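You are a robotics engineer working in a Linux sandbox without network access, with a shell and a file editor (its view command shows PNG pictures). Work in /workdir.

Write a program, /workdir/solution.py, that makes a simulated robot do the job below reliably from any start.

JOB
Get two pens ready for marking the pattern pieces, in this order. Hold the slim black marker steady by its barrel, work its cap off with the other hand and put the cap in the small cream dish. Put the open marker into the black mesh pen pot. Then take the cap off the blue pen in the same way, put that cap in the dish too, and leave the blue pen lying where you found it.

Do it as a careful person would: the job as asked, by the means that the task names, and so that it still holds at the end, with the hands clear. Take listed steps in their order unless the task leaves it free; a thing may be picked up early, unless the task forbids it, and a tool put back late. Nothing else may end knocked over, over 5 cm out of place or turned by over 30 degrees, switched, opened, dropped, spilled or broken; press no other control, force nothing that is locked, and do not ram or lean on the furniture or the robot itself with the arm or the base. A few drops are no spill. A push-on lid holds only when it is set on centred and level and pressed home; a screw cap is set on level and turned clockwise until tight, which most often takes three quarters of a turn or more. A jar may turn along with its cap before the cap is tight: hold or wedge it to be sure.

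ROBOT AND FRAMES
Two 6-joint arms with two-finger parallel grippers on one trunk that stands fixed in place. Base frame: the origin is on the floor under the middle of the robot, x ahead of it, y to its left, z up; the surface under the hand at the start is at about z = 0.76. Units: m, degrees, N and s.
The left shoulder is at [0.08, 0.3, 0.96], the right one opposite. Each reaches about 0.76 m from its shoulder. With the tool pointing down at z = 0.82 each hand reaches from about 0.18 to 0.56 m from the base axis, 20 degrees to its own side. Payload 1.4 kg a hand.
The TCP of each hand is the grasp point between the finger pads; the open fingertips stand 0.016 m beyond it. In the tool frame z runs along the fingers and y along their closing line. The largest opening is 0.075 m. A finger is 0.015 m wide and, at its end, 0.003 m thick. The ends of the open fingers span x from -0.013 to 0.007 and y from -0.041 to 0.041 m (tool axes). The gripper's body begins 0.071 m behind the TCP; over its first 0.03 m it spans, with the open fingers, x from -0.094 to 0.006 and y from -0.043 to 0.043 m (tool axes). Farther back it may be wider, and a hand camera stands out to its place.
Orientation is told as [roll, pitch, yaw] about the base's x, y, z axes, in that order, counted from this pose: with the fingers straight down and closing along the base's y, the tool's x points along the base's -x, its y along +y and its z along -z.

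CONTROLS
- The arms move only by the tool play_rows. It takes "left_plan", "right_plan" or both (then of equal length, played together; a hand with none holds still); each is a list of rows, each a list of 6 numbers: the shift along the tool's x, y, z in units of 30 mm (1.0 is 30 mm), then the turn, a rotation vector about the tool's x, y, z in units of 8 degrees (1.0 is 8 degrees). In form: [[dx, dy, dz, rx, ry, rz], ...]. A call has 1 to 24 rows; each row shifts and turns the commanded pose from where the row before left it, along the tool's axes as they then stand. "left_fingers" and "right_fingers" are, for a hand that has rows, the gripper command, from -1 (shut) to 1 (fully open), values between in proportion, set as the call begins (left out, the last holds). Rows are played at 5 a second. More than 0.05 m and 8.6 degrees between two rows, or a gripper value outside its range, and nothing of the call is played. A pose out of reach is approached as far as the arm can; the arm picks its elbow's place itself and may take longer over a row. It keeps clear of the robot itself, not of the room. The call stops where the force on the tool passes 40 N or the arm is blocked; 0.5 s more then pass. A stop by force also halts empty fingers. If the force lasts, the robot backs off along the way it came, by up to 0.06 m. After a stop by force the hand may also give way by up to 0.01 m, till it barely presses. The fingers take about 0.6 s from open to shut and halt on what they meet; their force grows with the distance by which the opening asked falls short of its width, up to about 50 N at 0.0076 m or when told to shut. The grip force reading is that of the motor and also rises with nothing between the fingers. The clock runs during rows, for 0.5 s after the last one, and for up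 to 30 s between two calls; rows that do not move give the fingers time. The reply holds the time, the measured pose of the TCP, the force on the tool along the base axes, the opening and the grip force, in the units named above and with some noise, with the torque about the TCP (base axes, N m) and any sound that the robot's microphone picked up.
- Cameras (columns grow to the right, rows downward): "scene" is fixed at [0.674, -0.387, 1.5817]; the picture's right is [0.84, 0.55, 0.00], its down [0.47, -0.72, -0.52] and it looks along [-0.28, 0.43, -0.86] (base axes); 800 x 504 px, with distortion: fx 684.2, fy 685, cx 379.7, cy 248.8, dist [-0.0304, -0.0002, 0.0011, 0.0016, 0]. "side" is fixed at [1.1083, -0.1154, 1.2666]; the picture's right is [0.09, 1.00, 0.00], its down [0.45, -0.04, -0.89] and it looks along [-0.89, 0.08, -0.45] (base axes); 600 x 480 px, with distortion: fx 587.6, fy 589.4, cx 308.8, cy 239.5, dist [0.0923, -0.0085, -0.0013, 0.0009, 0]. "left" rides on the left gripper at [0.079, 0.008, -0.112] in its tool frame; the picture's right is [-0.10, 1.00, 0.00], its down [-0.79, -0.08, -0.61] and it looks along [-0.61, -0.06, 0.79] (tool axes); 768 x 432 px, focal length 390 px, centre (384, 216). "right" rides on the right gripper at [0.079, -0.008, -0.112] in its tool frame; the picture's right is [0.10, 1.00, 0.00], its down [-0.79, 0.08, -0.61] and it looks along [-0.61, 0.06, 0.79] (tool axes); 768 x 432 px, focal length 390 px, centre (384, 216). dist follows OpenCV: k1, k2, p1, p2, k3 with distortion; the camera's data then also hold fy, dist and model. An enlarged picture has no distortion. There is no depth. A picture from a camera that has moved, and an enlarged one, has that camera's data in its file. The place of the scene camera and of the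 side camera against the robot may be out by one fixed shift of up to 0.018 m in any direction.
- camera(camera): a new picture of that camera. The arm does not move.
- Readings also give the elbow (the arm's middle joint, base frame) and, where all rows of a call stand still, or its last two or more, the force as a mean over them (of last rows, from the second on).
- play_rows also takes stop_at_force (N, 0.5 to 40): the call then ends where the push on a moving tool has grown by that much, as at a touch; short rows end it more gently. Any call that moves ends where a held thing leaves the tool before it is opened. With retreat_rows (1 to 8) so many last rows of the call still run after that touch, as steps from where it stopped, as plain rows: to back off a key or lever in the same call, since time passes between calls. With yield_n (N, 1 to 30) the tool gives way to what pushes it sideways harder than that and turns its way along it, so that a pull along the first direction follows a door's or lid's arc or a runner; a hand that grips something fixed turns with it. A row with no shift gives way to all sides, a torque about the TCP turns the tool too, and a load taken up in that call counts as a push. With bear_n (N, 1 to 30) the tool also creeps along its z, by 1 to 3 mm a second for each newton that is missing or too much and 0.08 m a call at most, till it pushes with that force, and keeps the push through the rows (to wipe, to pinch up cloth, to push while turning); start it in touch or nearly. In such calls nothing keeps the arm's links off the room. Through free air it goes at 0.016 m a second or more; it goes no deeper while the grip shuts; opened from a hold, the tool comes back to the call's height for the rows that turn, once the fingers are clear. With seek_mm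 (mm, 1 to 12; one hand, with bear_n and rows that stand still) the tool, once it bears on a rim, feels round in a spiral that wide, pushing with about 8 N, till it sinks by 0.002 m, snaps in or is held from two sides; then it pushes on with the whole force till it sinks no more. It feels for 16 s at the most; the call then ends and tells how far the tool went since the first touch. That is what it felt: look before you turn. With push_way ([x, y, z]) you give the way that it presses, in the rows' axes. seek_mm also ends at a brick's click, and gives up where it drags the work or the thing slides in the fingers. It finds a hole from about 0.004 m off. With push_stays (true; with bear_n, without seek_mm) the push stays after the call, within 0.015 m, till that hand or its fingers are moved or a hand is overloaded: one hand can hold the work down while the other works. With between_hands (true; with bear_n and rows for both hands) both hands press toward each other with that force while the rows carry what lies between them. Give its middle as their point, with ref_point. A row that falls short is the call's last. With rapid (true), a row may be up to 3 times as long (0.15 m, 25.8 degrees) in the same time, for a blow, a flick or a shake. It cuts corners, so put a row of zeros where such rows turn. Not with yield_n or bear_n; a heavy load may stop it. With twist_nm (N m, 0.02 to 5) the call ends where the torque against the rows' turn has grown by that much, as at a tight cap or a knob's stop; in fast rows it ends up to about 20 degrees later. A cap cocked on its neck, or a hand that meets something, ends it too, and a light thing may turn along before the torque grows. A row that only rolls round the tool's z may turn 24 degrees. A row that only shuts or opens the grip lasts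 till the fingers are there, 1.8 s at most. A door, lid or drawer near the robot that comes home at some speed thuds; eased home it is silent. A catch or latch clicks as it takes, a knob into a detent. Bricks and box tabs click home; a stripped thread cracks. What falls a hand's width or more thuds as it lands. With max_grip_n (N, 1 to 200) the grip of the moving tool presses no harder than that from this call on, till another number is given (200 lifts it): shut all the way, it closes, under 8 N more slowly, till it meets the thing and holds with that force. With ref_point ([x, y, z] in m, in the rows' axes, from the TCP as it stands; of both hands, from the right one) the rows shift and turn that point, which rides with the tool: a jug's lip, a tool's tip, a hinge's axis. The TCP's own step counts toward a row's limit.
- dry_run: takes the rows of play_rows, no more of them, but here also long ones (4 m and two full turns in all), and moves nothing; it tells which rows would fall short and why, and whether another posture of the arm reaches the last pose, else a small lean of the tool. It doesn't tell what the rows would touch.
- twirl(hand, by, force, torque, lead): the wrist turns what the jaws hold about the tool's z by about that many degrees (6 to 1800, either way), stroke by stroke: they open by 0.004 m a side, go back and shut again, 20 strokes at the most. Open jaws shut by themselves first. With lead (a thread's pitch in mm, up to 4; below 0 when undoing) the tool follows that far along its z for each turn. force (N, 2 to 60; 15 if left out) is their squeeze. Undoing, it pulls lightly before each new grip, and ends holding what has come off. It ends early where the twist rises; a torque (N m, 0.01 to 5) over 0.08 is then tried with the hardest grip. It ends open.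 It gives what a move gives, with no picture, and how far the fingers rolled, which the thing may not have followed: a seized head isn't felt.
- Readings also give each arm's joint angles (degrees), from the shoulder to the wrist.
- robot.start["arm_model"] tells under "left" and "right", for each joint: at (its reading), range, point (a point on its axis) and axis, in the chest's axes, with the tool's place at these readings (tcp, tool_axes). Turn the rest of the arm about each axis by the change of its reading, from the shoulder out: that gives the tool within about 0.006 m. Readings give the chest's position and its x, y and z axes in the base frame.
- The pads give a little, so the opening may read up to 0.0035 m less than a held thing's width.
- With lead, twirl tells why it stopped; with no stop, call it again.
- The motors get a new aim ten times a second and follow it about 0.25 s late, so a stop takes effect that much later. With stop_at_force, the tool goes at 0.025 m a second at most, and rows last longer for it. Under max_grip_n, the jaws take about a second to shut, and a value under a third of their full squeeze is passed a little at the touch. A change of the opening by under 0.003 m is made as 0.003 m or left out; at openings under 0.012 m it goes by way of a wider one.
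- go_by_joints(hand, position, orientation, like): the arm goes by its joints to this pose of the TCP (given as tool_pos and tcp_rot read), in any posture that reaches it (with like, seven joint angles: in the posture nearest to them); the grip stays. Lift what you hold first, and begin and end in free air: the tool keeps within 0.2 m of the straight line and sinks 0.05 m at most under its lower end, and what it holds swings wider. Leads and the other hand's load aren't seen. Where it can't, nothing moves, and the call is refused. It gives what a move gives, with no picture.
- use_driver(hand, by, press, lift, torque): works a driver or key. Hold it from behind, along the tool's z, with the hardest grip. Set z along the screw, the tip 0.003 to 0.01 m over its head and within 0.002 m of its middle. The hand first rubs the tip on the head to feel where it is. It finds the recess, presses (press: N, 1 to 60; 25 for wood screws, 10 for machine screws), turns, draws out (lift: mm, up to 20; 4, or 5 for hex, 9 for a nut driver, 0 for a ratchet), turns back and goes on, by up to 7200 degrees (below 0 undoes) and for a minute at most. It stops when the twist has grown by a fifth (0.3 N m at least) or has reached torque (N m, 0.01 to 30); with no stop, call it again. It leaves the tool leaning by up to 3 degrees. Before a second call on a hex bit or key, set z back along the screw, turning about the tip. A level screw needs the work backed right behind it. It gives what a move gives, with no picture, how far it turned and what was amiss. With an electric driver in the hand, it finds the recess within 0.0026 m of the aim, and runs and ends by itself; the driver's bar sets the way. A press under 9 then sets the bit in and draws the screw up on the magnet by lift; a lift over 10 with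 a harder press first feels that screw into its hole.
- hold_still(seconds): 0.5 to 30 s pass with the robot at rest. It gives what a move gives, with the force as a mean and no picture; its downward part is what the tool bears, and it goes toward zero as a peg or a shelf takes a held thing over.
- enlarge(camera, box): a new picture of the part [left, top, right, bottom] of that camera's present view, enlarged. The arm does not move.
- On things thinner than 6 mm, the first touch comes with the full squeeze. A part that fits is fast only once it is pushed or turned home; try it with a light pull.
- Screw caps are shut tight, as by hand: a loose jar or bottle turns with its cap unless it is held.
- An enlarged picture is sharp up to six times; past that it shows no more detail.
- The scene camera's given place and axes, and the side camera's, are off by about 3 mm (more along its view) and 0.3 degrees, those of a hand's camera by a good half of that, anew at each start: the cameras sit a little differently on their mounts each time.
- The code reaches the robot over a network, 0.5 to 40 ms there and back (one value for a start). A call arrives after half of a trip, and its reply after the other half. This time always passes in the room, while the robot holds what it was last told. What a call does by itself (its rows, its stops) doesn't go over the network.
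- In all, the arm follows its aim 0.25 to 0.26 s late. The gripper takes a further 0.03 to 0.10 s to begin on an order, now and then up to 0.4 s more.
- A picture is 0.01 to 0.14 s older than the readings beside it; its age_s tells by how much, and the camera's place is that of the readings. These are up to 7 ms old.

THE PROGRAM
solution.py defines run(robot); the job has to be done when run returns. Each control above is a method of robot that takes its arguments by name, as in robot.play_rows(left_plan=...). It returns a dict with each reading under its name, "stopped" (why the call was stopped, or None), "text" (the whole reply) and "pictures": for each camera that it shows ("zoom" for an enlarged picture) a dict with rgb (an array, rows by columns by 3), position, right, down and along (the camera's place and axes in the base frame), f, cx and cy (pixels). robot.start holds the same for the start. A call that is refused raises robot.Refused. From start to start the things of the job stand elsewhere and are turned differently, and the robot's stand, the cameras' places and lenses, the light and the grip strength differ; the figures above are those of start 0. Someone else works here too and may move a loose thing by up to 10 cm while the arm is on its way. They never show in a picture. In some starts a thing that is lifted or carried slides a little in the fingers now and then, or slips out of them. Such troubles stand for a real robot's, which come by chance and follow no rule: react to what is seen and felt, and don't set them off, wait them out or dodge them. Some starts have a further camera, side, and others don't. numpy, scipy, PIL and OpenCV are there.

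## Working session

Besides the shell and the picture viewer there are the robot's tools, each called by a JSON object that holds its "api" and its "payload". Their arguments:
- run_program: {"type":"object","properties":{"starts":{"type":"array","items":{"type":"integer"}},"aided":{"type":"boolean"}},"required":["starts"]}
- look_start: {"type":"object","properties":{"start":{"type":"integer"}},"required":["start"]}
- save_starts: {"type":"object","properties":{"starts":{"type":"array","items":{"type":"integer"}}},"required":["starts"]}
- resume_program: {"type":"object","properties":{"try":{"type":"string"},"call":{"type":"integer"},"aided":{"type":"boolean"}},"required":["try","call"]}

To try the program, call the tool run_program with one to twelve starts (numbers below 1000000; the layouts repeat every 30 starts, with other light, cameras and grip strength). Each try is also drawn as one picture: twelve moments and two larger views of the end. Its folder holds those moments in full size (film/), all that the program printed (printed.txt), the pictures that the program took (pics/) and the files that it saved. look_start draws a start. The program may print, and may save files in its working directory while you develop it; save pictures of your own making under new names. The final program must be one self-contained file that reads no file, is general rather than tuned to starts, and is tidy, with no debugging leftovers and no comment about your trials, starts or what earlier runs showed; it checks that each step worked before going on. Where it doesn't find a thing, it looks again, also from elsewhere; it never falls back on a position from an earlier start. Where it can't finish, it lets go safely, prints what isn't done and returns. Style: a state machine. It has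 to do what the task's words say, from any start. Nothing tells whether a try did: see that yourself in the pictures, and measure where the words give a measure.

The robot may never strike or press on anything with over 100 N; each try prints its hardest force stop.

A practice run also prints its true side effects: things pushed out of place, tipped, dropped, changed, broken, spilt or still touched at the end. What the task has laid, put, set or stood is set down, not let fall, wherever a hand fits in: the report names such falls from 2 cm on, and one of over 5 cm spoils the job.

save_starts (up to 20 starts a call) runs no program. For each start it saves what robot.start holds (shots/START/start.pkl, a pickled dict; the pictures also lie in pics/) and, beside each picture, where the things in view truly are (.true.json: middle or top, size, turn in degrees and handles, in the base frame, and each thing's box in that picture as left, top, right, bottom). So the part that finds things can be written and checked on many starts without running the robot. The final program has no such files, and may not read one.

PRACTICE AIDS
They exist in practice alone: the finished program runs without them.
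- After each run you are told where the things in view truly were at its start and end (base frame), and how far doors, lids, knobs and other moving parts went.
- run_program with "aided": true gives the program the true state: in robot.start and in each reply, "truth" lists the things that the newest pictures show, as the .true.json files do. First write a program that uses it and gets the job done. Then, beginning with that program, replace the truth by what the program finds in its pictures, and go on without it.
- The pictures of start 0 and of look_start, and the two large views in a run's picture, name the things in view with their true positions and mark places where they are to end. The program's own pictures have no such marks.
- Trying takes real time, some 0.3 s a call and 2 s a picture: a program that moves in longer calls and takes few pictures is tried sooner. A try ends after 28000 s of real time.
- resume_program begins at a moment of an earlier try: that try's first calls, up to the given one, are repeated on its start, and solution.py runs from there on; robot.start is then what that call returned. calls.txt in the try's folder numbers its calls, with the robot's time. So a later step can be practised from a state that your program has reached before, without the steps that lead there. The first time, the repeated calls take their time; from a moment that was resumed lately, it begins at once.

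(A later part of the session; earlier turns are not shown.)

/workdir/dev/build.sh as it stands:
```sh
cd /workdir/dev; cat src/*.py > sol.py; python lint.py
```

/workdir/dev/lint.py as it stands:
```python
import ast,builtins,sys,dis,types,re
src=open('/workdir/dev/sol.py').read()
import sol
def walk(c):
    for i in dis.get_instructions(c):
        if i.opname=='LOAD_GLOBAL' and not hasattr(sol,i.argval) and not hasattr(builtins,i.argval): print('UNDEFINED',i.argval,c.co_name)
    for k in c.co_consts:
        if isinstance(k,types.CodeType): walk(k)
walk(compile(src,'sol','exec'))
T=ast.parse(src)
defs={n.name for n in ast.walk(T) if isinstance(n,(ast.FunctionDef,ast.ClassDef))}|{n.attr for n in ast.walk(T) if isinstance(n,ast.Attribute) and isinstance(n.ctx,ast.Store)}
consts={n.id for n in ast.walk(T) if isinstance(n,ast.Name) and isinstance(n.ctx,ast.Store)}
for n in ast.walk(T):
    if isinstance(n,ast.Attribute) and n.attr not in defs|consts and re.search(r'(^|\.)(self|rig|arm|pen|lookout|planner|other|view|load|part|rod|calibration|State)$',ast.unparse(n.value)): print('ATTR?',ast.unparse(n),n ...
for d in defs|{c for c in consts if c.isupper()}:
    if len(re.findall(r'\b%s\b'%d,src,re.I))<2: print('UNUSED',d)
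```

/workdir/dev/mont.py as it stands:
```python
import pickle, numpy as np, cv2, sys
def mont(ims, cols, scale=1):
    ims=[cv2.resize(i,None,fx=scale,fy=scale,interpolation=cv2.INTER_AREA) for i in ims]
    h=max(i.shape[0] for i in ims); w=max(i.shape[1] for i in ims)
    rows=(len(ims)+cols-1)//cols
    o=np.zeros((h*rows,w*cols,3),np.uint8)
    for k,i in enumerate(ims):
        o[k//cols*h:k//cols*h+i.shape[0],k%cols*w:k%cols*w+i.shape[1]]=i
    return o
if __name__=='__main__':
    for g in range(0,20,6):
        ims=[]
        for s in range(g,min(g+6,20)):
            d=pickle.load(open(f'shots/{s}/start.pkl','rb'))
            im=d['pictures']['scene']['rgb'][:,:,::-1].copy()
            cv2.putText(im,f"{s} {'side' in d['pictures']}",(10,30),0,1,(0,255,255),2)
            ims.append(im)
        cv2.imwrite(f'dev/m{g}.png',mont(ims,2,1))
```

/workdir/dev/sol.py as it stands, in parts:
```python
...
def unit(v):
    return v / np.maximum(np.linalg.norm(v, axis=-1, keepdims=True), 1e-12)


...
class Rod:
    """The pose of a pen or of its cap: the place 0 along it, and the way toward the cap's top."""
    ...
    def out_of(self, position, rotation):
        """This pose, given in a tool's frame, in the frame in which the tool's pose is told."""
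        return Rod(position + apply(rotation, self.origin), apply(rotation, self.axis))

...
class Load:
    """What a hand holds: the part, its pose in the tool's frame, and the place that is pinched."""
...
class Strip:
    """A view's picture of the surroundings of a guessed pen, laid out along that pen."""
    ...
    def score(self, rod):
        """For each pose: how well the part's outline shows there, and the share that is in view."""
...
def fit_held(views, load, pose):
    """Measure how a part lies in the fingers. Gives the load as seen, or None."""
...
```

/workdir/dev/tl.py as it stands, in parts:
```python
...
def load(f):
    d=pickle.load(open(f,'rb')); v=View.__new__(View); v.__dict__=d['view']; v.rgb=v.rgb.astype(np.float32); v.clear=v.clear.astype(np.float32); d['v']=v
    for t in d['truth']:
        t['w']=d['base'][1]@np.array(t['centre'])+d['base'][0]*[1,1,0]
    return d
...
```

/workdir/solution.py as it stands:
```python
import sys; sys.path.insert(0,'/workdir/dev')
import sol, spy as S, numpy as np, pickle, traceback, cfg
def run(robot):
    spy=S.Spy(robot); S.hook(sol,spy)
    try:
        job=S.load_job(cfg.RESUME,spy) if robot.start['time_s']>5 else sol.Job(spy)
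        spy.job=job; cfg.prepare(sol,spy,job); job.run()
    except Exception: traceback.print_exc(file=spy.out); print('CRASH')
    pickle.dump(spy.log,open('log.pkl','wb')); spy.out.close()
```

```bash
cd /workdir; cat dev/spy.py dev/sm.py dev/sv.py dev/ed.py; cat dev/t16.py dev/tl.py
```

```text
import pickle, time, copy, numpy as np, os, io, builtins
NAMES={'black':'pattern marker','blue':'blue fabric pen','red':'red fabric pen'}
class Spy:
    """logs calls and truth for development"""
    def __init__(s,robot):
        s.r=robot; s.start=robot.start; s.Refused=robot.Refused; s.n=0; s.log=[]; s.truth=s.things(robot.start); s.t=0
        s.off=np.zeros(3); s.known={}; s.before=None; s.job=None; s.out=open('dbg.txt','w'); s.note_moves(); s.P('cwd',os.getcwd())
    def P(s,*a): print(f'[{s.n}]',*a,file=s.out,flush=True)
    def things(s,r):
        t=r.get('truth') or []
        return t if isinstance(t,list) else t['things']
    def note_moves(s):
        held=[NAMES[a.load.part.colour] for a in s.job.rig.arms if a.load] if s.job else []
        for t in s.truth:
            n=t['name']
            if n in ('pen cap','pattern weight') or 'moves' in t: continue
            o=s.known.get(n)
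            if n in held: s.known.pop(n,None); continue
            if o is None: s.known[n]=t; continue
            d=np.subtract(t['centre'],o['centre']); dy=(t.get('yaw',0)-o.get('yaw',0)+90)%180-90
            if np.abs(d).max()>(.012 if n=='pattern marker' and t['centre'][2]>.8 else .0035) or ('fabric pen' in n and abs(dy)>4): s.P('MOVED',n,1000*d,dy); s.known[n]=t
    def __getattr__(s,name):
        def f(**k):
            if s.before: s.before(s,name,k)
            s.n+=1
            try: r=getattr(s.r,name)(**k)
            except s.Refused as e: s.P('REFUSED',name,e); raise
            if r.get('pictures'): s.truth=s.things(r); s.note_moves()
            if r.get('stopped') or r.get('heard'): s.P('STOP' if r.get('stopped') else 'HEARD',r.get('stopped') or '',r.get('heard') or '',r.get('left_gripper_width'),r.get('right_gripper_width'))
            if 'out of reach' in r.get('text',''): s.P('STOP',[l for l in r['text'].split('\n') if 'out of reach' in l])
            s.t=r.get('time_s',s.t)
            s.log.append((s.n,name,k,{a:b for a,b in r.items() if a!='pictures'}))
            return r
        return f
    def save_view(s,tag,v,rig,**more):
        d=dict(v.__dict__); d['rgb']=np.clip(v.rgb,0,255).astype(np.float16 if tag=='over' else np.uint8); d['clear']=v.clear.astype(np.uint8)
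        arms={a.name:dict(q=a.q,pose=a.pose,opening=a.opening,hulls=a.hand_hulls(),load=None if a.load is None else (a.load.part.name,a.load.part.span,a.load.rod.origin,a.load.rod.axis,a.load.place)) for a in rig.arms}
        pickle.dump(dict(view=d,truth=s.truth,arms=arms,base=(s.off,np.eye(3)),dish=rig.dish,pot=rig.pot,state=s.job.state.name,**more),open(f'v{s.n:03d}_{tag}.pkl','wb'))
class Pk(pickle.Pickler):
    big={}
    def persistent_id(s,o):
        if isinstance(o,Spy): return 'robot'
        if isinstance(o,np.ndarray) and o.size>200000:
            if id(o) not in s.big: s.big[id(o)]=o; np.save(f'big{id(o)}.npy',o)
            return f'big{id(o)}.npy'
def load_job(f,spy):
    class U(pickle.Unpickler):
        def persistent_load(s,p): return spy if p=='robot' else np.load(os.path.dirname(f)+'/'+p)
    job,spy.off,spy.n=U(open(f,'rb')).load(); return job
def hook(sol,spy):
    np.set_printoptions(precision=1,suppress=True,linewidth=200)
    P=spy.P; L=sol.length
    def after(cls,name,fn):
        o=getattr(cls,name)
        def w(*a,**k): r=o(*a,**k); fn(r,*a,**k); return r
        setattr(cls,name,w)
    R=sol.Rig
    after(R,'overview',lambda v,rig:spy.save_view('over',v,rig))
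    after(R,'scene_close_up',lambda v,rig,p,r:spy.save_view('zoom',v,rig,point=p))
    after(R,'hand_view',lambda v,rig,arm:spy.save_view(arm.name,v,rig))
    sol.print=lambda *a:(P('PRINT',*a),builtins.print(*a))
    st=sol.Job.step
    def step(job):
        spy.job=job; P('==',job.state.name,'%.0fs'%spy.t)
        if job.surveyed and not spy.off.any() and 'pen pot' in spy.known and 'button dish' in spy.known:
            spy.off=(job.rig.pot+job.rig.dish-spy.known['pen pot']['centre']-spy.known['button dish']['centre'])/2*[1,1,0]
        if job.surveyed: Pk(open(f'job{spy.n:03d}.pkl','wb')).dump((job,spy.off,spy.n))
        return st(job)
    sol.Job.step=step
    def err(part,rod):
        cap=part.span[0]>0
        c=[np.array(t['centre'])+spy.off for t in spy.truth if t['name']==('pen cap' if cap else NAMES[part.colour])]
        p=rod.at(.058 if cap else 0)
        return None if not c else 1000*(min(c,key=lambda c:L(c-p))-p)
    def held(r,views,load,pose):
        e=err(load.part,(r or load).rod.out_of(*pose))
        P('  held',None if r is None else 'slide %.1f pivot %.1f'%(1000*(r.place-load.place),np.degrees(np.cross(load.rod.axis,r.rod.axis)[1])),'err',None if e is None else e@pose[1])
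    after(sol,'fit_held',held)
    after(sol,'score_in_pot',lambda r,*a:P('  in pot %.2f'%r))
    after(sol,'find_in_dish',lambda r,v,d,c:P('  in dish',c.colour,None if r is None else 1000*(r.at(.058)-d)[:2]))
    after(sol.Lookout,'find_lying',lambda r,s,part,*a:P('  find',part.name,'%.2f'%r[1],None if r[0] is None else err(part,r[0])))
    after(sol.Lookout,'find_again',lambda r,s,part,rod,v:P('  again',part.name,None if r is None else (1000*(r.at(part.middle)-rod.at(part.middle)))[:2]))
    after(sol.Job,'choose_grip',lambda r,*a:P('  grip',r[0].name,r[1],round(r[2])))
    depth=[0]; oc=sol.Job.onward_cost
    def onward(job,arm,load,start):
        depth[0]+=1; r=oc(job,arm,load,start); depth[0]-=1
        if not depth[0]: P('  option',arm.name,'%.3f'%load.place,load.rod.axis,'%.1f'%r)
        return r
    sol.Job.onward_cost=onward
    for n in ('dish_plan','goal_plan'): after(sol.Job,n,lambda r,j,arm,l,n=n:depth[0] or P(' ',n,'%.1f'%r[0],np.degrees(arm.solve(*r[1])[0]).round()))
    after(sol.Job,'meeting_plan',lambda r,j,arm,l,s:depth[0] or P('  meet %.1f'%r[0],np.degrees(r[1]).round(),(1000*arm.pose_at(r[1])[0]).round(),r[2].rod.axis))
    def settled(r,rig,arm,q,tolerance=.0015,tries=4):
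        e=arm.pose_at(q)[0]-arm.pose[0]
        if L(e)>1.5*tolerance+.001: P('  unsettled',arm.name,1000*e,'tol',1000*tolerance)
    after(R,'settle',settled)
    g=R.grip
    def grip(rig,arm):
        p=arm.pose[0]; h=sol.fingertip_height(arm.pose,arm.opening)-sol.TABLE; r=g(rig,arm); P('  shut',arm.name,arm.opening,'tips %.1f'%(1000*h),'shift',1000*(arm.pose[0]-p)); return r
    R.grip=grip
    lg=R.let_go
    def let_go(rig,arm,o):
        if arm.load: rod=arm.load.rod.out_of(*arm.pose); P('  let go',arm.load.part.name,'ends z',1000*(rod.at(arm.load.part.span)[:,2]-sol.TABLE))
        lg(rig,arm,o)
    R.let_go=let_go
    l=sol.Calibration.learn
    def learn(self,arm,picture,view):
        p0,R0=arm.pose; ok=l(self,arm,picture,view); p,Rr=arm.pose
        if ok:
            S=self.sightings[-1]; tp=self.pivot+(1+self.values[2])*(S[5]-self.pivot); v=self.hand_view(arm,picture); dR=S[6]@v.rotation.T
            e=tp+dR@(p-v.position)-p
            if L(e)>.003 or (self.count(arm)>3 and L(p-p0)>.002): P('  learn',arm.name,'change',(p-p0)*1000,'resid',e*1000)
        else: P('  learn',arm.name,'failed')
        return ok
    sol.Calibration.learn=learn
import sys,glob,re
for n in range(int(sys.argv[1]),int(sys.argv[-1])+1):
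  for d in glob.glob('/workdir/runs/%03d_*'%n):
    print('#####',d.split('/')[-1]); st=''; out=[]; crash=False
    for l in open(d+'/dbg.txt'):
        l=re.sub(r' +',' ',l.rstrip()); f=[float(x) for x in re.findall(r'-?\d+\.?\d*',l)][1:]
        if 'Traceback' in l: crash=True
        if '] == ' in l: st=l.split()[2]; continue
        l=l.replace('File "/workdir/dev/','')
        k=l.split()[1] if len(l.split())>1 else ''
        show=crash and ('sol.py' in l or 'Error' in l) or k in('MOVED','STOP','REFUSED','PRINT','grip','learn','unsettled') or k=='HEARD' and 'pop' not in l
        if k=='held': show=('None' not in l and (abs(f[0])>5 or abs(f[1])>3)) or (len(f)>=3 and max(map(abs,f[-3:]))>5)
        if k=='find': show=f[0]<1.12 or (len(f)>3 and st!='SURVEY' and max(map(abs,f[1:]))>5)
        if k=='again': show='None' in l or max(map(abs,f))>5
        if k=='shut': show=max(map(abs,f[2:]))>3.5 or (st.startswith('FETCH') and not -.5<f[1]<2.6) or f[0]<.008
        if k in('meet','dish_plan','goal_plan'): show=f[0]>8
        if k=='in': show=f[0]<.6 if 'pot' in l else 'None' in l or max(map(abs,f))>30
        if k=='let': show=min(f)>(24 if 'cap' in l else 12)
        if show: print(' ',st[:10],l[:170])
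from tl import *
import sys
ims=[]
for a in sys.argv[3:]:
    if ':' in a: run='/workdir/runs/%03d_start%d'%tuple(map(int,a.split(':'))); continue
    f=min(glob.glob(run+'/v*.pkl'),key=lambda f:abs(int(f.split('/')[-1][1:4])-int(a))); d=load(f); im=show(d['v'])
    for A in d['arms'].values():
        if A['load']:
            for u in d['v'].project(Rod(*A['load'][2:4]).out_of(*A['pose']).at(A['load'][1])): cv2.circle(im,(int(u[0]),int(u[1])),2,(0,255,0),-1)
    im=im if im.shape[1]==768 else cv2.resize(im,(686,432))
    im=np.pad(im[:432],((0,0),(0,768-im.shape[1]),(0,0))); cv2.putText(im,f[14:-4],(5,25),0,.7,(0,255,255),2); ims.append(im)
cv2.imwrite('/workdir/dev/v.png',mont(ims,int(sys.argv[1]),float(sys.argv[2])))
def sub(f,*pairs):
    p='/workdir/dev/src/'+f; s=open(p).read()
    for a,b in zip(pairs[::2],pairs[1::2]):
        assert s.count(a)==1,(f,s.count(a),a)
        s=s.replace(a,b)
    open(p,'w').write(s)
from tl import *
import sol,re,os
from multiprocessing import Pool
NAMES={'black':'pattern marker','blue':'blue fabric pen'}
def cases():
  for run in sorted(glob.glob('/workdir/runs/01[03]_*')):
    for l in open(run+'/dbg.txt'):
        m=re.match(r'\[(\d+)\]\s+held',l)
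        if m: n=int(m[1]); yield glob.glob(run+'/v%03d_[lr]*.pkl'%(n-2))+glob.glob(run+'/v%03d_zoom.pkl'%(n-1))
def one(fs):
    D=[load(f) for f in fs]; d=D[-1]
    A=[a for a in d['arms'].values() if a['load'] and 'cap' not in a['load'][0]][0]
    name,span,o,ax,place=A['load']; col='black' if 'black' in name else 'blue'
    part=(bare if name.startswith('open') else capped)(name,col); L=Load(part,Rod(o,ax),place)
    T=[t['w'] for x in D for t in x['truth'] if t['name']==NAMES[col]]
    if not T or length(T[0]-L.rod.out_of(*A['pose']).origin)>.005: return
    rng=np.random.default_rng(len(fs[0])+int(fs[0].split('/')[-1][1:4])); out=[]
    for sl,pv in ((0,0),(rng.choice([-.008,.008]),0),(rng.uniform(-.005,.005),rng.choice([-15,15])*DEG)):
        a=turn(1,pv)@ax; P=Load(part,Rod(L.point-(place+sl)*a,a),place+sl)
        r=sol.fit_held([x['v'] for x in D],P,A['pose'])
        out.append(1000*length((r or P).rod.at(L.free_end)-L.rod.at(L.free_end))*(1 if r else -1))
    return fs[0][14:],col,len(fs),out
if __name__=='__main__':
  R=[r for r in Pool(2).map(one,list(cases())) if r]
  for col in('black','blue'):
    for k in(1,2):
        E=np.array([r[3] for r in R if r[1:3]==(col,k)])
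        print(col,k,len(E),'none',(E<0).sum(0),'median',np.median(np.abs(E),0),'>6',(np.abs(E)>6).sum(0),'worst0',np.sort(np.abs(E[:,0]))[-4:])
  print([(r[0],np.round(r[3]).tolist()) for r in R if abs(r[3][0])>6 or r[2]==2 and np.abs(r[3]).max()>10])
import sys,pickle,json,glob,time; sys.path.insert(0,'/workdir/dev')
from sol import *
from mont import mont
np.set_printoptions(precision=1,suppress=True,linewidth=200)
def load(f):
    d=pickle.load(open(f,'rb')); v=View.__new__(View); v.__dict__=d['view']; v.rgb=v.rgb.astype(np.float32); v.clear=v.clear.astype(np.float32); d['v']=v
    for t in d['truth']:
        t['w']=d['base'][1]@np.array(t['centre'])+d['base'][0]*[1,1,0]
    return d
def start_view(s,cam='scene'):
    d=pickle.load(open(f'/workdir/shots/{s}/start.pkl','rb')); c=d['pictures'][cam]
    K=np.array([[c['f'],0,c['cx']-.5],[0,c['fy'],c['cy']-.5],[0,0,1]]); K2=K.copy(); K2[1,1]=c['f']
    v=View(dict(c,rgb=cv2.undistort(c['rgb'],K,np.array(c['dist']),None,K2)))
    class R: start=d
    Rig(R).hide_arms(v)
    return v,json.load(open(f'/workdir/shots/{s}/pics/000_scene.true.json'))['things']
def true_pen(T,name,key='centre'):
    b=[t for t in T if t['name']==name]
    caps=[np.array(t[key]) for t in T if t['name']=='pen cap']
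    if not b or not caps: return None
    b=np.array(b[0][key]); c=min(caps,key=lambda c:abs(length(c-b)-.058))
    return Rod(b,unit(c-b)) if abs(length(c-b)-.058)<.004 else None
def show(v): return np.ascontiguousarray((255*(np.clip(v.rgb,0,255)[:,:,::-1]/255)**.7*(0.6+0.4*v.clear[...,None])).astype(np.uint8))
def draw(im,v,part,rod,col=(0,255,0)):
    s=np.linspace(*part.span,25); P=rod.at(s); n=unit(np.cross(P-v.position,rod.axis))*part.radius(s)[:,None]
    for u in v.project(np.vstack([P+n,P-n])): cv2.circle(im,(int(u[0]+.5),int(u[1]+.5)),1,col,-1)
def drawring(im,v,c,r,h,col=(0,255,0)):
    for u in v.project(np.r_[c[:2],TABLE+h]+r*direction(np.linspace(0,6.28,30))): cv2.circle(im,(int(u[0]+.5),int(u[1]+.5)),1,col,-1)
```

```bash
cd /workdir; sh dev/build.sh; cp dev/sol.py solution.py; sed -n '/JOIN_HANDS/,$p' runs/014_start8/dbg.txt | head -90 | cut -c1-170
```

```text
[66] == JOIN_HANDS 98s
[68]   held slide 0.0 pivot 0.0 err [1.2 0.7 0.4]
[68]   meet 4.3 [-33.  68.  53.  54. -63.  -1.] [380. -75. 839.] [0.8 0.  0.6]
[69] STOP stopped in row 4 (left hand): the held thing left the tool; the commanded pose is now the measured one  0.0 0.0301
[70] PRINT Setback in JOIN_HANDS: a move fell short: stopped in row 4 (left hand): the held thing left the tool; the commanded pose is now the measured one
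[70] == RECOVER 105s
[76] == FETCH_PEN 111s
[77]   find black marker 1.53 [ 0.7 -1.1 -0.1]
[77]   option left 0.060 [ 0.9  0.  -0.4] 7.7
[77]   grip left (0.06, 0.062) 0
[83]   again black marker [ 0.4 -1.3]
[88]   again black marker [1.3 0.3]
[94]   again black marker [-0.  -0.6]
[101]   shut left 0.0115 tips 1.6 shift [-0.6 -1.3  0.1]
[102] == JOIN_HANDS 142s
[104]   held slide 0.0 pivot 0.0 err [1.3 0.6 0.4]
[104]   meet 5.2 [-20.  57.  58.  50. -35.  84.] [550.  65. 836.] [0.6 0.  0.8]
[109]   held slide -1.8 pivot 0.2 err [1.2 1.6 0.1]
[113]   learn right change [ 1.3  0.1 -1.8] resid [ 0.1 -0.3 -0.2]
[115]   held slide -20.8 pivot -0.4 err [-18.2   1.8   7.7]
[121]   held slide -2.3 pivot 0.0 err [-20.1   1.5   8.7]
[127]   shut right 0.0091 tips 64.1 shift [-0.5  0.4  0.6]
[127] == PULL_CAP 177s
[132] HEARD  pop 0.0115 0.0091
[132] == DISH_CAP 181s
[134]   dish_plan 0.6 [-32.  42.  95.  20.   8. -12.]
[140]   dish_plan 0.6 [-32.  42.  95.  20.   8. -12.]
[141]   let go black marker's cap ends z [15.4 12.8]
[147]   in dish black [26.   3.4]
[148] == POT_BARREL 205s
[153]   held slide 23.4 pivot 0.2 err [-1.1 -0.   1.2]
[161]   let go open black marker ends z [35.1  4.2]
[164] == FETCH_BARREL 239s
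[166]   in pot 0.31
[171]   in pot 0.29
[177]   in pot 0.40
[179]   find open black marker 1.39 [ 0.7 -1.1 -0.6]
[179]   option left -0.048 [-0.9 -0.   0.4] 193.7
[179]   option left 0.000 [-0.9  0.   0.5] 424.8
[179]   option right -0.048 [0.9 0.  0.4] 0.0
[179]   grip right (-0.048, -0.04) 0
[185]   again open black marker [-1.8 -0.9]
[191]   again open black marker [2.3 0.2]
[191]   again blue pen [ 0.1 -0.4]
[191]   find red pen 0.00 None
[191]   find red pen 0.03 [114.3  53.9  -5.1]
[191]   again red pen None
[200]   again open black marker [ 0.4 -0.8]
[208]   shut right 0.0091 tips 1.6 shift [1.1 0.1 0.2]
[209] == POT_BARREL 304s
[214]   held slide 2.1 pivot -0.5 err [ 1.5 -1.8  0.2]
[222]   held slide 2.1 pivot 0.2 err [ 3.2 -0.3  3. ]
[229]   let go open black marker ends z [138.7   6.2]
[235]   in pot 0.59
[235] == FETCH_PEN 359s
[236]   find blue pen 2.23 [ 1.1  0.  -0.1]
[236]   option right -0.028 [-0.9  0.   0.3] 6.3
[236]   option right -0.030 [ 0.9 -0.   0.4] 6.4
[236]   option left -0.034 [-0.7 -0.   0.7] 5.4
[236]   grip left (-0.028, -0.048) 3
[242]   again blue pen [-0.1 -0. ]
[249]   again blue pen [ 2.9 -1.5]
[249]   again red pen [11.  -8.2]
[254]   again blue pen [-3.   1.4]
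[262]   shut left 0.0091 tips 1.5 shift [-0.9 -0.5 -0.2]
[263] == JOIN_HANDS 399s
[265]   held slide -0.0 pivot -0.0 err [ 1.2 -0.3  0.9]
[265]   meet 4.0 [-30.  59.  73.  18. -59. -29.] [420. -82. 838.] [1.  0.  0.1]
[272]   held slide 0.2 pivot -0.7 err [0.2 1.7 1. ]
[277]   held slide 1.4 pivot 0.7 err [-1.4  0.8  0.8]
[283]   shut right 0.0115 tips 32.9 shift [ 0.8 -1.6  0.4]
[283] == PULL_CAP 429s
[288] HEARD  pop 0.0091 0.0115
[288] == DISH_CAP 432s
[290]   dish_plan 1.6 [38. 63. 56. 54.  2. 77.]
[297]   in dish black None
[297]   in dish black None
[297]   in dish black [31.2 -1.8]
[297]   dish_plan 1.6 [38. 63. 56. 54.  2. 77.]
[297]   dish_plan 3.3 [ 50.  64.  54.  52.  -9. -44.]
[303]   let go blue pen's cap ends z [21.8 19. ]
[309]   in dish blue [-4.1  1.6]
[310] == RETURN_BARREL 472s
[315]   held slide -1.2 pivot 0.2 err [-0.7  1.3 -0.3]
[315]   goal_plan 0.7 [-44.  71.  50.  15.  -2.   3.]
[321]   learn right failed
[323]   held slide 0.9 pivot 0.2 err [-1.5  0.2  0.8]
[323]   again red pen [-5.3  1.4]
[323]   goal_plan 0.3 [-45.  69.  53.  13.  -0.   4.]
[326]   let go open blue pen ends z [5.9 6. ]
```

{"api": "run_program", "payload": {"starts": [30,33]}}

```text
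start 30: the program ran to its end; ended at 356 s after 220 calls; force stops 0; side effects: none; picture: runs/015_start30/film.png
truly, at the start (base frame, m): pattern marker middle [0.587, 0.116, 0.766], turned -135.0 degrees; button dish middle [0.418, 0.05, 0.776], turned -64.0 degrees; pen pot middle [0.609, -0.04, 0.809], turned -73.0 degrees; blue fabric pen middle [0.512, -0.149, 0.766], turned -135.0 degrees; pen cap middle [0.551, -0.191, 0.766], turned -135.0 degrees; red fabric pen middle [0.586, -0.245, 0.766], turned -128.0 degrees; pen cap middle [0.544, 0.155, 0.766], turned -135.0 degrees; pen cap middle [0.629, -0.283, 0.766], turned -128.0 degrees; pocket welt piece middle [0.672, -0.205, 0.761], its own corners [[0.644, -0.106, 0.76], [0.573, -0.177, 0.76], [0.7, -0.304, 0.761], [0.771, -0.233, 0.76]], 100% lying open; steam iron middle [0.212, -0.614, 0.829], turned 164.0 degrees
truly, at the end (base frame, m): pattern marker middle [0.605, -0.041, 0.82], turned 169.0 degrees; button dish middle [0.419, 0.052, 0.776], turned -64.0 degrees; pen pot middle [0.609, -0.04, 0.809], turned -73.0 degrees; blue fabric pen middle [0.517, -0.139, 0.765], turned -137.0 degrees; red fabric pen middle [0.586, -0.245, 0.766], turned -128.0 degrees; pen cap middle [0.629, -0.283, 0.766], turned -128.0 degrees; pen cap middle [0.417, 0.063, 0.773], turned -108.0 degrees; pen cap middle [0.415, 0.033, 0.773], turned 57.0 degrees; pocket welt piece middle [0.672, -0.205, 0.761], its own corners [[0.644, -0.106, 0.76], [0.573, -0.177, 0.76], [0.7, -0.304, 0.761], [0.771, -0.233, 0.76]], 100% lying open; interfacing offcut middle [0.544, -0.634, 0.766], its own corners [[0.537, -0.597, 0.766], [0.483, -0.653, 0.767], [0.559, -0.661, 0.766], [0.619, -0.645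, 0.766]], 100% lying open; steam iron middle [0.212, -0.614, 0.829], turned 164.0 degrees
truly, parts that move: spray button slides from 0 (shut) to 5 (open) mm: -0 at the start, -0 to -0 on the way, -0 at the end; steam slider slides from 0 (shut) to 10 (open) mm: 0 at the start, 0 to 0 on the way, 0 at the end; fill flap turns from 0 (shut) to 120 (open) degrees: -0 at the start, -0 to -0 on the way, -0 at the end; heat dial turns from 0 (shut) to 270 (open) degrees: 0 at the start, 0 to 0 on the way, 0 at the end; steam shot button slides from 0 (shut) to 5 (open) mm: -0 at the start, -0 to -0 on the way, -0 at the end
The job is done.

start 33: the program ran to its end; ended at 356 s after 225 calls; force stops 0; side effects: none; picture: runs/015_start33/film.png
truly, at the start (base frame, m): pattern marker middle [0.587, 0.116, 0.766], turned -135.0 degrees; button dish middle [0.38, 0.037, 0.776], turned -142.0 degrees; pen pot middle [0.574, -0.03, 0.809], turned 159.0 degrees; blue fabric pen middle [0.512, -0.149, 0.766], turned -135.0 degrees; pen cap middle [0.551, -0.191, 0.766], turned -135.0 degrees; red fabric pen middle [0.586, -0.245, 0.766], turned -128.0 degrees; pen cap middle [0.544, 0.155, 0.766], turned -135.0 degrees; pen cap middle [0.629, -0.283, 0.766], turned -128.0 degrees; pocket welt piece middle [0.672, -0.205, 0.761], its own corners [[0.644, -0.106, 0.76], [0.573, -0.177, 0.76], [0.7, -0.304, 0.761], [0.771, -0.233, 0.76]], 100% lying open; heat dial middle [0.205, -0.612, 0.836], turned to 0.0 degrees (shut 0.0, open 270.0); steam iron middle [0.212, -0.614, 0.829], turned 164.0 degrees; interfacing offcut middle [0.544, -0.634, 0.766], its own corners [[0.537, -0.597, 0.766], [0.483, -0.653, 0.767], [0.559, -0.661,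 0.766], [0.619, -0.645, 0.766]], 100% lying open
truly, at the end (base frame, m): pattern marker middle [0.568, -0.028, 0.82], turned 14.0 degrees; button dish middle [0.38, 0.038, 0.776], turned -142.0 degrees; pen pot middle [0.574, -0.03, 0.809], turned 159.0 degrees; blue fabric pen middle [0.518, -0.141, 0.765], turned -137.0 degrees; red fabric pen middle [0.586, -0.245, 0.766], turned -128.0 degrees; pen cap middle [0.629, -0.283, 0.766], turned -128.0 degrees; pen cap middle [0.38, 0.049, 0.773], turned 49.0 degrees; pen cap middle [0.377, 0.019, 0.773], turned 52.0 degrees; pocket welt piece middle [0.672, -0.205, 0.761], its own corners [[0.644, -0.106, 0.76], [0.573, -0.177, 0.76], [0.7, -0.304, 0.761], [0.771, -0.233, 0.76]], 100% lying open; heat dial middle [0.205, -0.612, 0.836], turned to 0.0 degrees (shut 0.0, open 270.0); steam iron middle [0.212, -0.614, 0.829], turned 164.0 degrees; interfacing offcut middle [0.544, -0.634, 0.766], its own corners [[0.537, -0.597, 0.766], [0.483, -0.653, 0.767], [0.559, -0.661, 0.766], [0.619, -0.645, 0.766]], 100% lying open
truly, parts that move: heat dial turns from 0 (shut) to 270 (open) degrees: 0 at the start, 0 to 0 on the way, 0 at the end; spray button slides from 0 (shut) to 5 (open) mm: -0 at the start, -0 to -0 on the way, -0 at the end; steam slider slides from 0 (shut) to 10 (open) mm: 0 at the start, 0 to 0 on the way, 0 at the end; fill flap turns from 0 (shut) to 120 (open) degrees: -0 at the start, -0 to -0 on the way, -0 at the end
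The job is done.
```

```bash
cd /workdir/dev; python sv.py 2 0.9 14:8 113 114 119 151; sed -n '/blue pen/,$p' ../runs/014_start19/dbg.txt | sed -n '/== FETCH_PEN/,$p' | tail -50 | cut -c1-150
```

```text
[146] == JOIN_HANDS 242s
[148]   held slide -0.9 pivot -0.5 err [-0.7  0.3  0.8]
[148]   meet 3.7 [-39.  67.  54.  55. -63.   6.] [ 330. -108.  837.] [-0.9  0.  -0.5]
[149] STOP stopped in row 6 (left hand): the held thing left the tool; the commanded pose is now the measured one  0.0 0.0339
[150] PRINT Setback in JOIN_HANDS: a move fell short: stopped in row 6 (left hand): the held thing left the tool; the commanded pose is now the measur
[150] == RECOVER 250s
[156] == FETCH_PEN 259s
[157]   find blue pen 1.95 [-0.1  1.2 -0.1]
[157]   option left -0.029 [-0.9 -0.   0.5] 6.9
[157]   option right 0.061 [-1.  -0.  -0.3] 10.0
[157]   option right -0.028 [-1.   0.   0.3] 6.7
[157]   option right -0.028 [ 1.  0. -0.] 6.1
[157]   option right 0.060 [ 1.  0. -0.] 22.8
[157]   grip left (-0.028, -0.048) 3
[163]   again blue pen [-1.6  0.8]
[168]   again blue pen [0.4 1.2]
[168]   again red pen [0.3 0.3]
[174]   again blue pen [ 1.5 -3.1]
[182]   shut left 0.0091 tips 1.3 shift [0.7 1.1 0.1]
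[183] == JOIN_HANDS 306s
[185]   held slide 0.9 pivot 0.4 err [ 0.6  0.7 -0.7]
[185]   meet 4.0 [-69.  69.  55.  30.  58.  29.] [ 385. -149.  832.] [-1.   0.   0.2]
[189]   held slide 0.3 pivot -0.3 err [-0.7 -0.6  1. ]
[196]   held slide 0.6 pivot -0.3 err [-0.4 -0.2  1.1]
[203]   shut right 0.0119 tips 32.0 shift [-1.8  0.6 -1.1]
[203] == PULL_CAP 335s
[209] HEARD  pop 0.0091 0.0119
[209] == DISH_CAP 340s
[211]   dish_plan 0.9 [36. 56. 67. 46.  2.  4.]
[219]   in dish black [ 4.4 12.2]
[219]   dish_plan 0.9 [37. 56. 67. 46. -4. 12.]
[219]   dish_plan 2.2 [ 37.  56.  67.  54. -14.  56.]
[221]   let go blue pen's cap ends z [21.3 23.6]
[227]   in dish blue [ -1.6 -18.3]
[228] == RETURN_BARREL 376s
[232]   learn right change [-0.2 -2.1 -0. ] resid [-1.  -1.8 -1.1]
[234]   held slide -0.1 pivot 0.9 err [ 0.7 -0.3  0.6]
[234]   goal_plan 1.5 [-43.  68.  49.  33.  -4.   3.]
[242]   held slide -0.5 pivot -0.0 err [0.3 1.1 0.1]
[242]   again red pen [-0.5 -0.5]
[242]   goal_plan 1.7 [-45.  69.  47.  34.   2.   3.]
[244]   let go open blue pen ends z [ 5.3 10.3]
[250]   again open blue pen [-0.2  1. ]
[250] == CHECK_ALL 418s
[254]   in dish black [4.1 7. ]
[256]   in pot 0.71
[258]   in dish blue None
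[263]   in dish blue [ -4.  -17.3]
[265]   find open blue pen 2.12 [ 0.1  0.3 -0.6]
[265] PRINT The job is done.
```

View /workdir/dev/v.png

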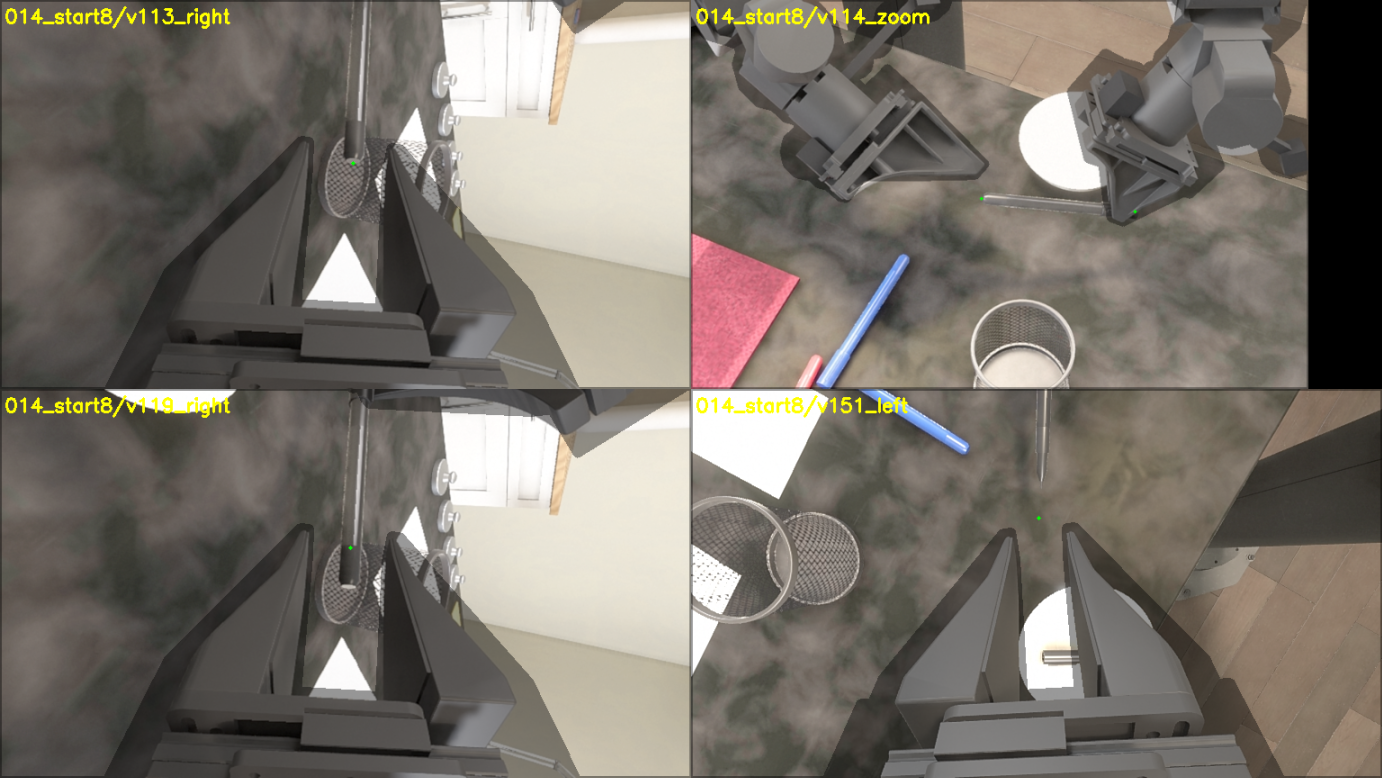

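```bash
cd /workdir/runs; for d in 01[0-4]_*; do grep -h "held slide" $d/dbg.txt | sed 's/[][]/ /g' | awk -v d=$d '{s=$4<0?-$4:$4; p=$6<0?-$6:$6; e=sqrt($8^2+$9^2+$10^2); if (s>4||p>3||e>5) print d,$0}' | tr -s ' '; done; grep -h "held" 01[0-4]_*/dbg.txt | wc -l; grep -h "held None" 01[0-4]_*/dbg.txt | wc -l; grep -h "left the tool" 0*/dbg.txt | grep STOP | wc -l; cd ../dev; python sv.py 2 0.9 14:19 249 265
```

```text
010_start1 104 held slide 7.6 pivot 0.4 err 5.5 1.5 2.8 
010_start1 202 held slide 4.1 pivot 0.5 err -2.7 -0.3 1.5 
010_start10 105 held slide 5.9 pivot 0.2 err 3.4 -1.4 3.8 
010_start10 196 held slide 3.9 pivot 0.7 err -4.9 1.4 2.6 
010_start2 72 held slide -0.2 pivot -0.6 err 2.5 2.2 4.2 
010_start2 77 held slide -4.2 pivot 3.4 err -3.9 1.8 2.1 
010_start2 108 held slide 13.8 pivot -0.1 err 7.1 0.7 7. 
010_start2 115 held slide -4.6 pivot -0.5 err 4.5 -0.4 5. 
010_start2 218 held slide 4.0 pivot -0.2 err -6.6 2.9 -0.4 
010_start4 61 held slide -8.5 pivot -6.7 err -4.9 0.4 10.1 
010_start4 65 held slide 3.9 pivot 1.1 err -1.7 2.7 5.3 
010_start4 70 held slide 2.2 pivot 5.5 err -1.7 1.7 0.1 
010_start4 105 held slide 6.2 pivot -0.2 err 3.1 1.3 3.9 
010_start4 112 held slide 0.9 pivot 0.5 err 3.5 -1.2 5.6 
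010_start5 105 held slide 6.3 pivot 0.1 err 4.4 -0.4 2. 
010_start5 199 held slide 5.0 pivot 0.8 err -3.8 -0.4 3.1 
010_start6 116 held slide 5.1 pivot 0.9 err 4. -1.4 3.9 
013_start4 65 held slide -4.9 pivot -13.9 err 1.2 -1.5 15.3 
013_start4 69 held slide 3.4 pivot 3.0 err 2.4 2.9 8.7 
013_start4 74 held slide -1.5 pivot 10.8 err -1.4 2. -0.7 
013_start4 109 held slide 4.8 pivot 0.1 err 2.2 1.2 4.1 
013_start4 124 held slide 3.5 pivot -0.8 err 4.1 -0.7 6. 
013_start4 131 held slide -0.9 pivot -0.1 err 3. 1. 6.8 
013_start4 148 held slide 1.2 pivot -0.6 err 3.9 -0.7 4.2 
013_start9 134 held slide 4.2 pivot 0.9 err 3.3 0.8 2.3 
014_start14 117 held slide 4.4 pivot 1.4 err 3.6 1.3 2.8 
014_start15 103 held slide 4.5 pivot 0.5 err 4.9 0.4 4.3 
014_start15 110 held slide 0.4 pivot -0.1 err 5. -0.4 3.5 
014_start17 110 held slide 5.9 pivot -0.6 err 2.7 0.9 4.2 
014_start17 118 held slide -0.7 pivot 0.8 err 3.1 0.8 4.4 
014_start7 78 held slide -4.4 pivot 0.1 err -1. 1.7 -0.1 
014_start8 115 held slide -20.8 pivot -0.4 err -18.2 1.8 7.7 
014_start8 121 held slide -2.3 pivot 0.0 err -20.1 1.5 8.7 
014_start8 153 held slide 23.4 pivot 0.2 err -1.1 -0. 1.2 
208
16
2grep: 011_start0/dbg.txt: No such file or directory
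```

View /workdir/dev/v.png

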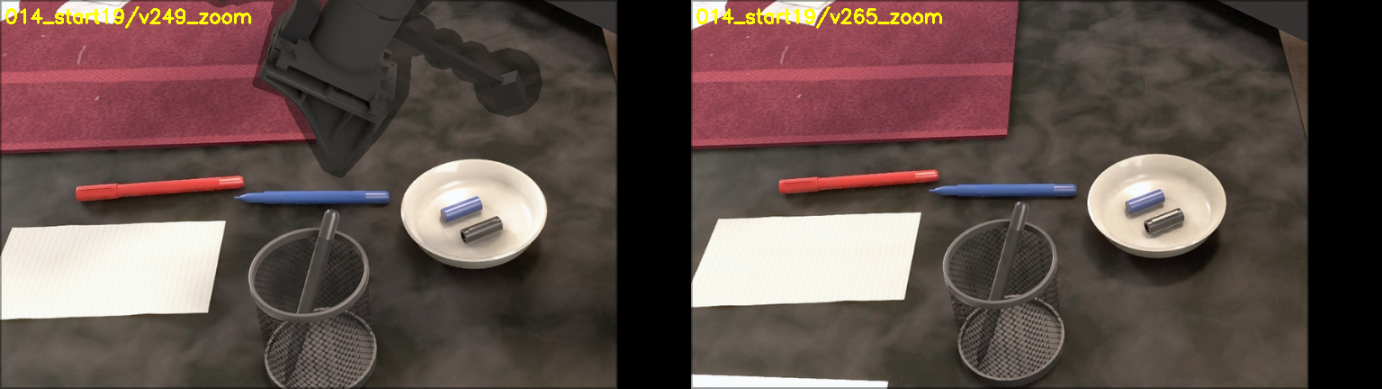

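```bash
cd /workdir/dev; cat > t17.py <<'E'
from tl import *
import sol,sys
def prof(fs):
    D=[load(f) for f in fs]; d=D[-1]
    A=[a for a in d['arms'].values() if a['load'] and 'cap' not in a['load'][0]][0]
    name,span,o,ax,place=A['load']; col='black' if 'black' in name else 'blue'
    part=(bare if name.startswith('open') else capped)(name,col); L=Load(part,Rod(o,ax),place)
    for x in D:
        r=sol.fit_held([x['v']],L,A['pose'])
        print(None if r is None else 1000*(r.place-place))
        rod=(r or L).rod.out_of(*A['pose']); st=Strip(x['v'],part,L.rod.out_of(*A['pose']),.07)
        s=np.arange(-24,25,2)/1000
        base=rod.origin+((r or L).place-place)*rod.axis
        n=unit(np.cross(base-x['v'].position,rod.axis))
        sc=np.max([st.score(Rod(base-s[:,None]*rod.axis+k*n,np.tile(unit(rod.axis+t*n),(len(s),1))))[0] for k in np.arange(-3,3.1,.2)/1000 for t in np.arange(-.03,.031,.004)],0)
        print((100*sc).round().astype(int))
R='/workdir/runs/014_start8/'
prof([R+'v113_right.pkl',R+'v114_zoom.pkl'])
R='/workdir/runs/014_start15/'
prof(glob.glob(R+'v101*')+glob.glob(R+'v102*'))
R='/workdir/runs/014_start17/'
prof(glob.glob(R+'v108*')+glob.glob(R+'v109*'))
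E
python t17.py
```

```text
-24.984413221067037
[70 63 61 61 63 62 64 63 60 67 65 63 65 66 63 70 59 63 62 55 53 47 54 51 47]
-0.6393760023951576
[52 59 50 56 58 53 54 59 62 59 67 66 62 57 55 53 51 51 46 45 44 45 49 43 42]
4.601176389568779
[39 41 42 41 42 42 41 42 46 47 49 56 59 51 63 58 56 59 62 59 59 60 58 54 54]
1.988448259966344
[32 36 37 33 37 36 42 40 38 44 45 45 51 43 55 48 49 44 46 48 46 50 45 48 49]
6.880233149033577
[38 37 38 36 37 40 41 40 47 50 44 48 55 64 54 67 71 59 63 63 63 59 63 59 59]
1.0732840327528013
[41 44 45 43 46 48 42 48 54 48 51 52 57 68 53 59 65 54 56 58 53 52 55 50 49]
```

```bash
cd /workdir/dev; grep -h " shut " ../runs/01[0-4]_*/dbg.txt 2>/dev/null| awk '{print $4}' | sort | uniq -c | tr '\n' ' '; sed -i 's/01\[03\]_/01[034]_/' t16.py; time python t16.py
```

```text
      2 0.0087       4 0.0088       3 0.0089       6 0.009      12 0.0091       8 0.0092       2 0.0093       3 0.0094       8 0.0115      13 0.0116       6 0.0117       6 0.0118       3 0.0119       3 0.012 black 1 35 none [0 4 4] median [ 1.1  8.  13.9] >6 [ 0 19 23] worst0 [2.6 2.7 2.9 3.7]
black 2 52 none [0 0 0] median [2.5 3.9 3.3] >6 [ 4 10 10] worst0 [ 6.3  6.3  8.5 20.8]
blue 1 39 none [ 0  9 10] median [0.6 5.1 5.1] >6 [ 0 16 18] worst0 [2.3 2.3 2.6 3.5]
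blue 2 56 none [0 2 4] median [1.8 2.4 2.2] >6 [0 5 7] worst0 [3.4 3.4 3.9 4. ]
[('010_start1/v102_left.pkl', [8.0, 9.0, 8.0]), ('010_start2/v174_left.pkl', [-0.0, 8.0, -27.0]), ('010_start2/v216_left.pkl', [4.0, 2.0, -25.0]), ('013_start9/v132_left.pkl', [6.0, 9.0, 45.0]), ('013_start9/v186_left.pkl', [-0.0, -8.0, -27.0]), ('013_start9/v228_left.pkl', [-0.0, -8.0, -26.0]), ('014_start12/v197_left.pkl', [1.0, 8.0, 27.0]), ('014_start14/v115_left.pkl', [6.0, 5.0, 5.0]), ('014_start17/v108_left.pkl', [6.0, 6.0, 5.0]), ('014_start19/v232_right.pkl', [2.0, 8.0, 24.0]), ('014_start7/v120_left.pkl', [1.0, 1.0, 23.0]), ('014_start8/v113_right.pkl', [21.0, 1.0, 4.0])]
real	5m38.623s
user	10m42.184s
sys	0m18.209s
```

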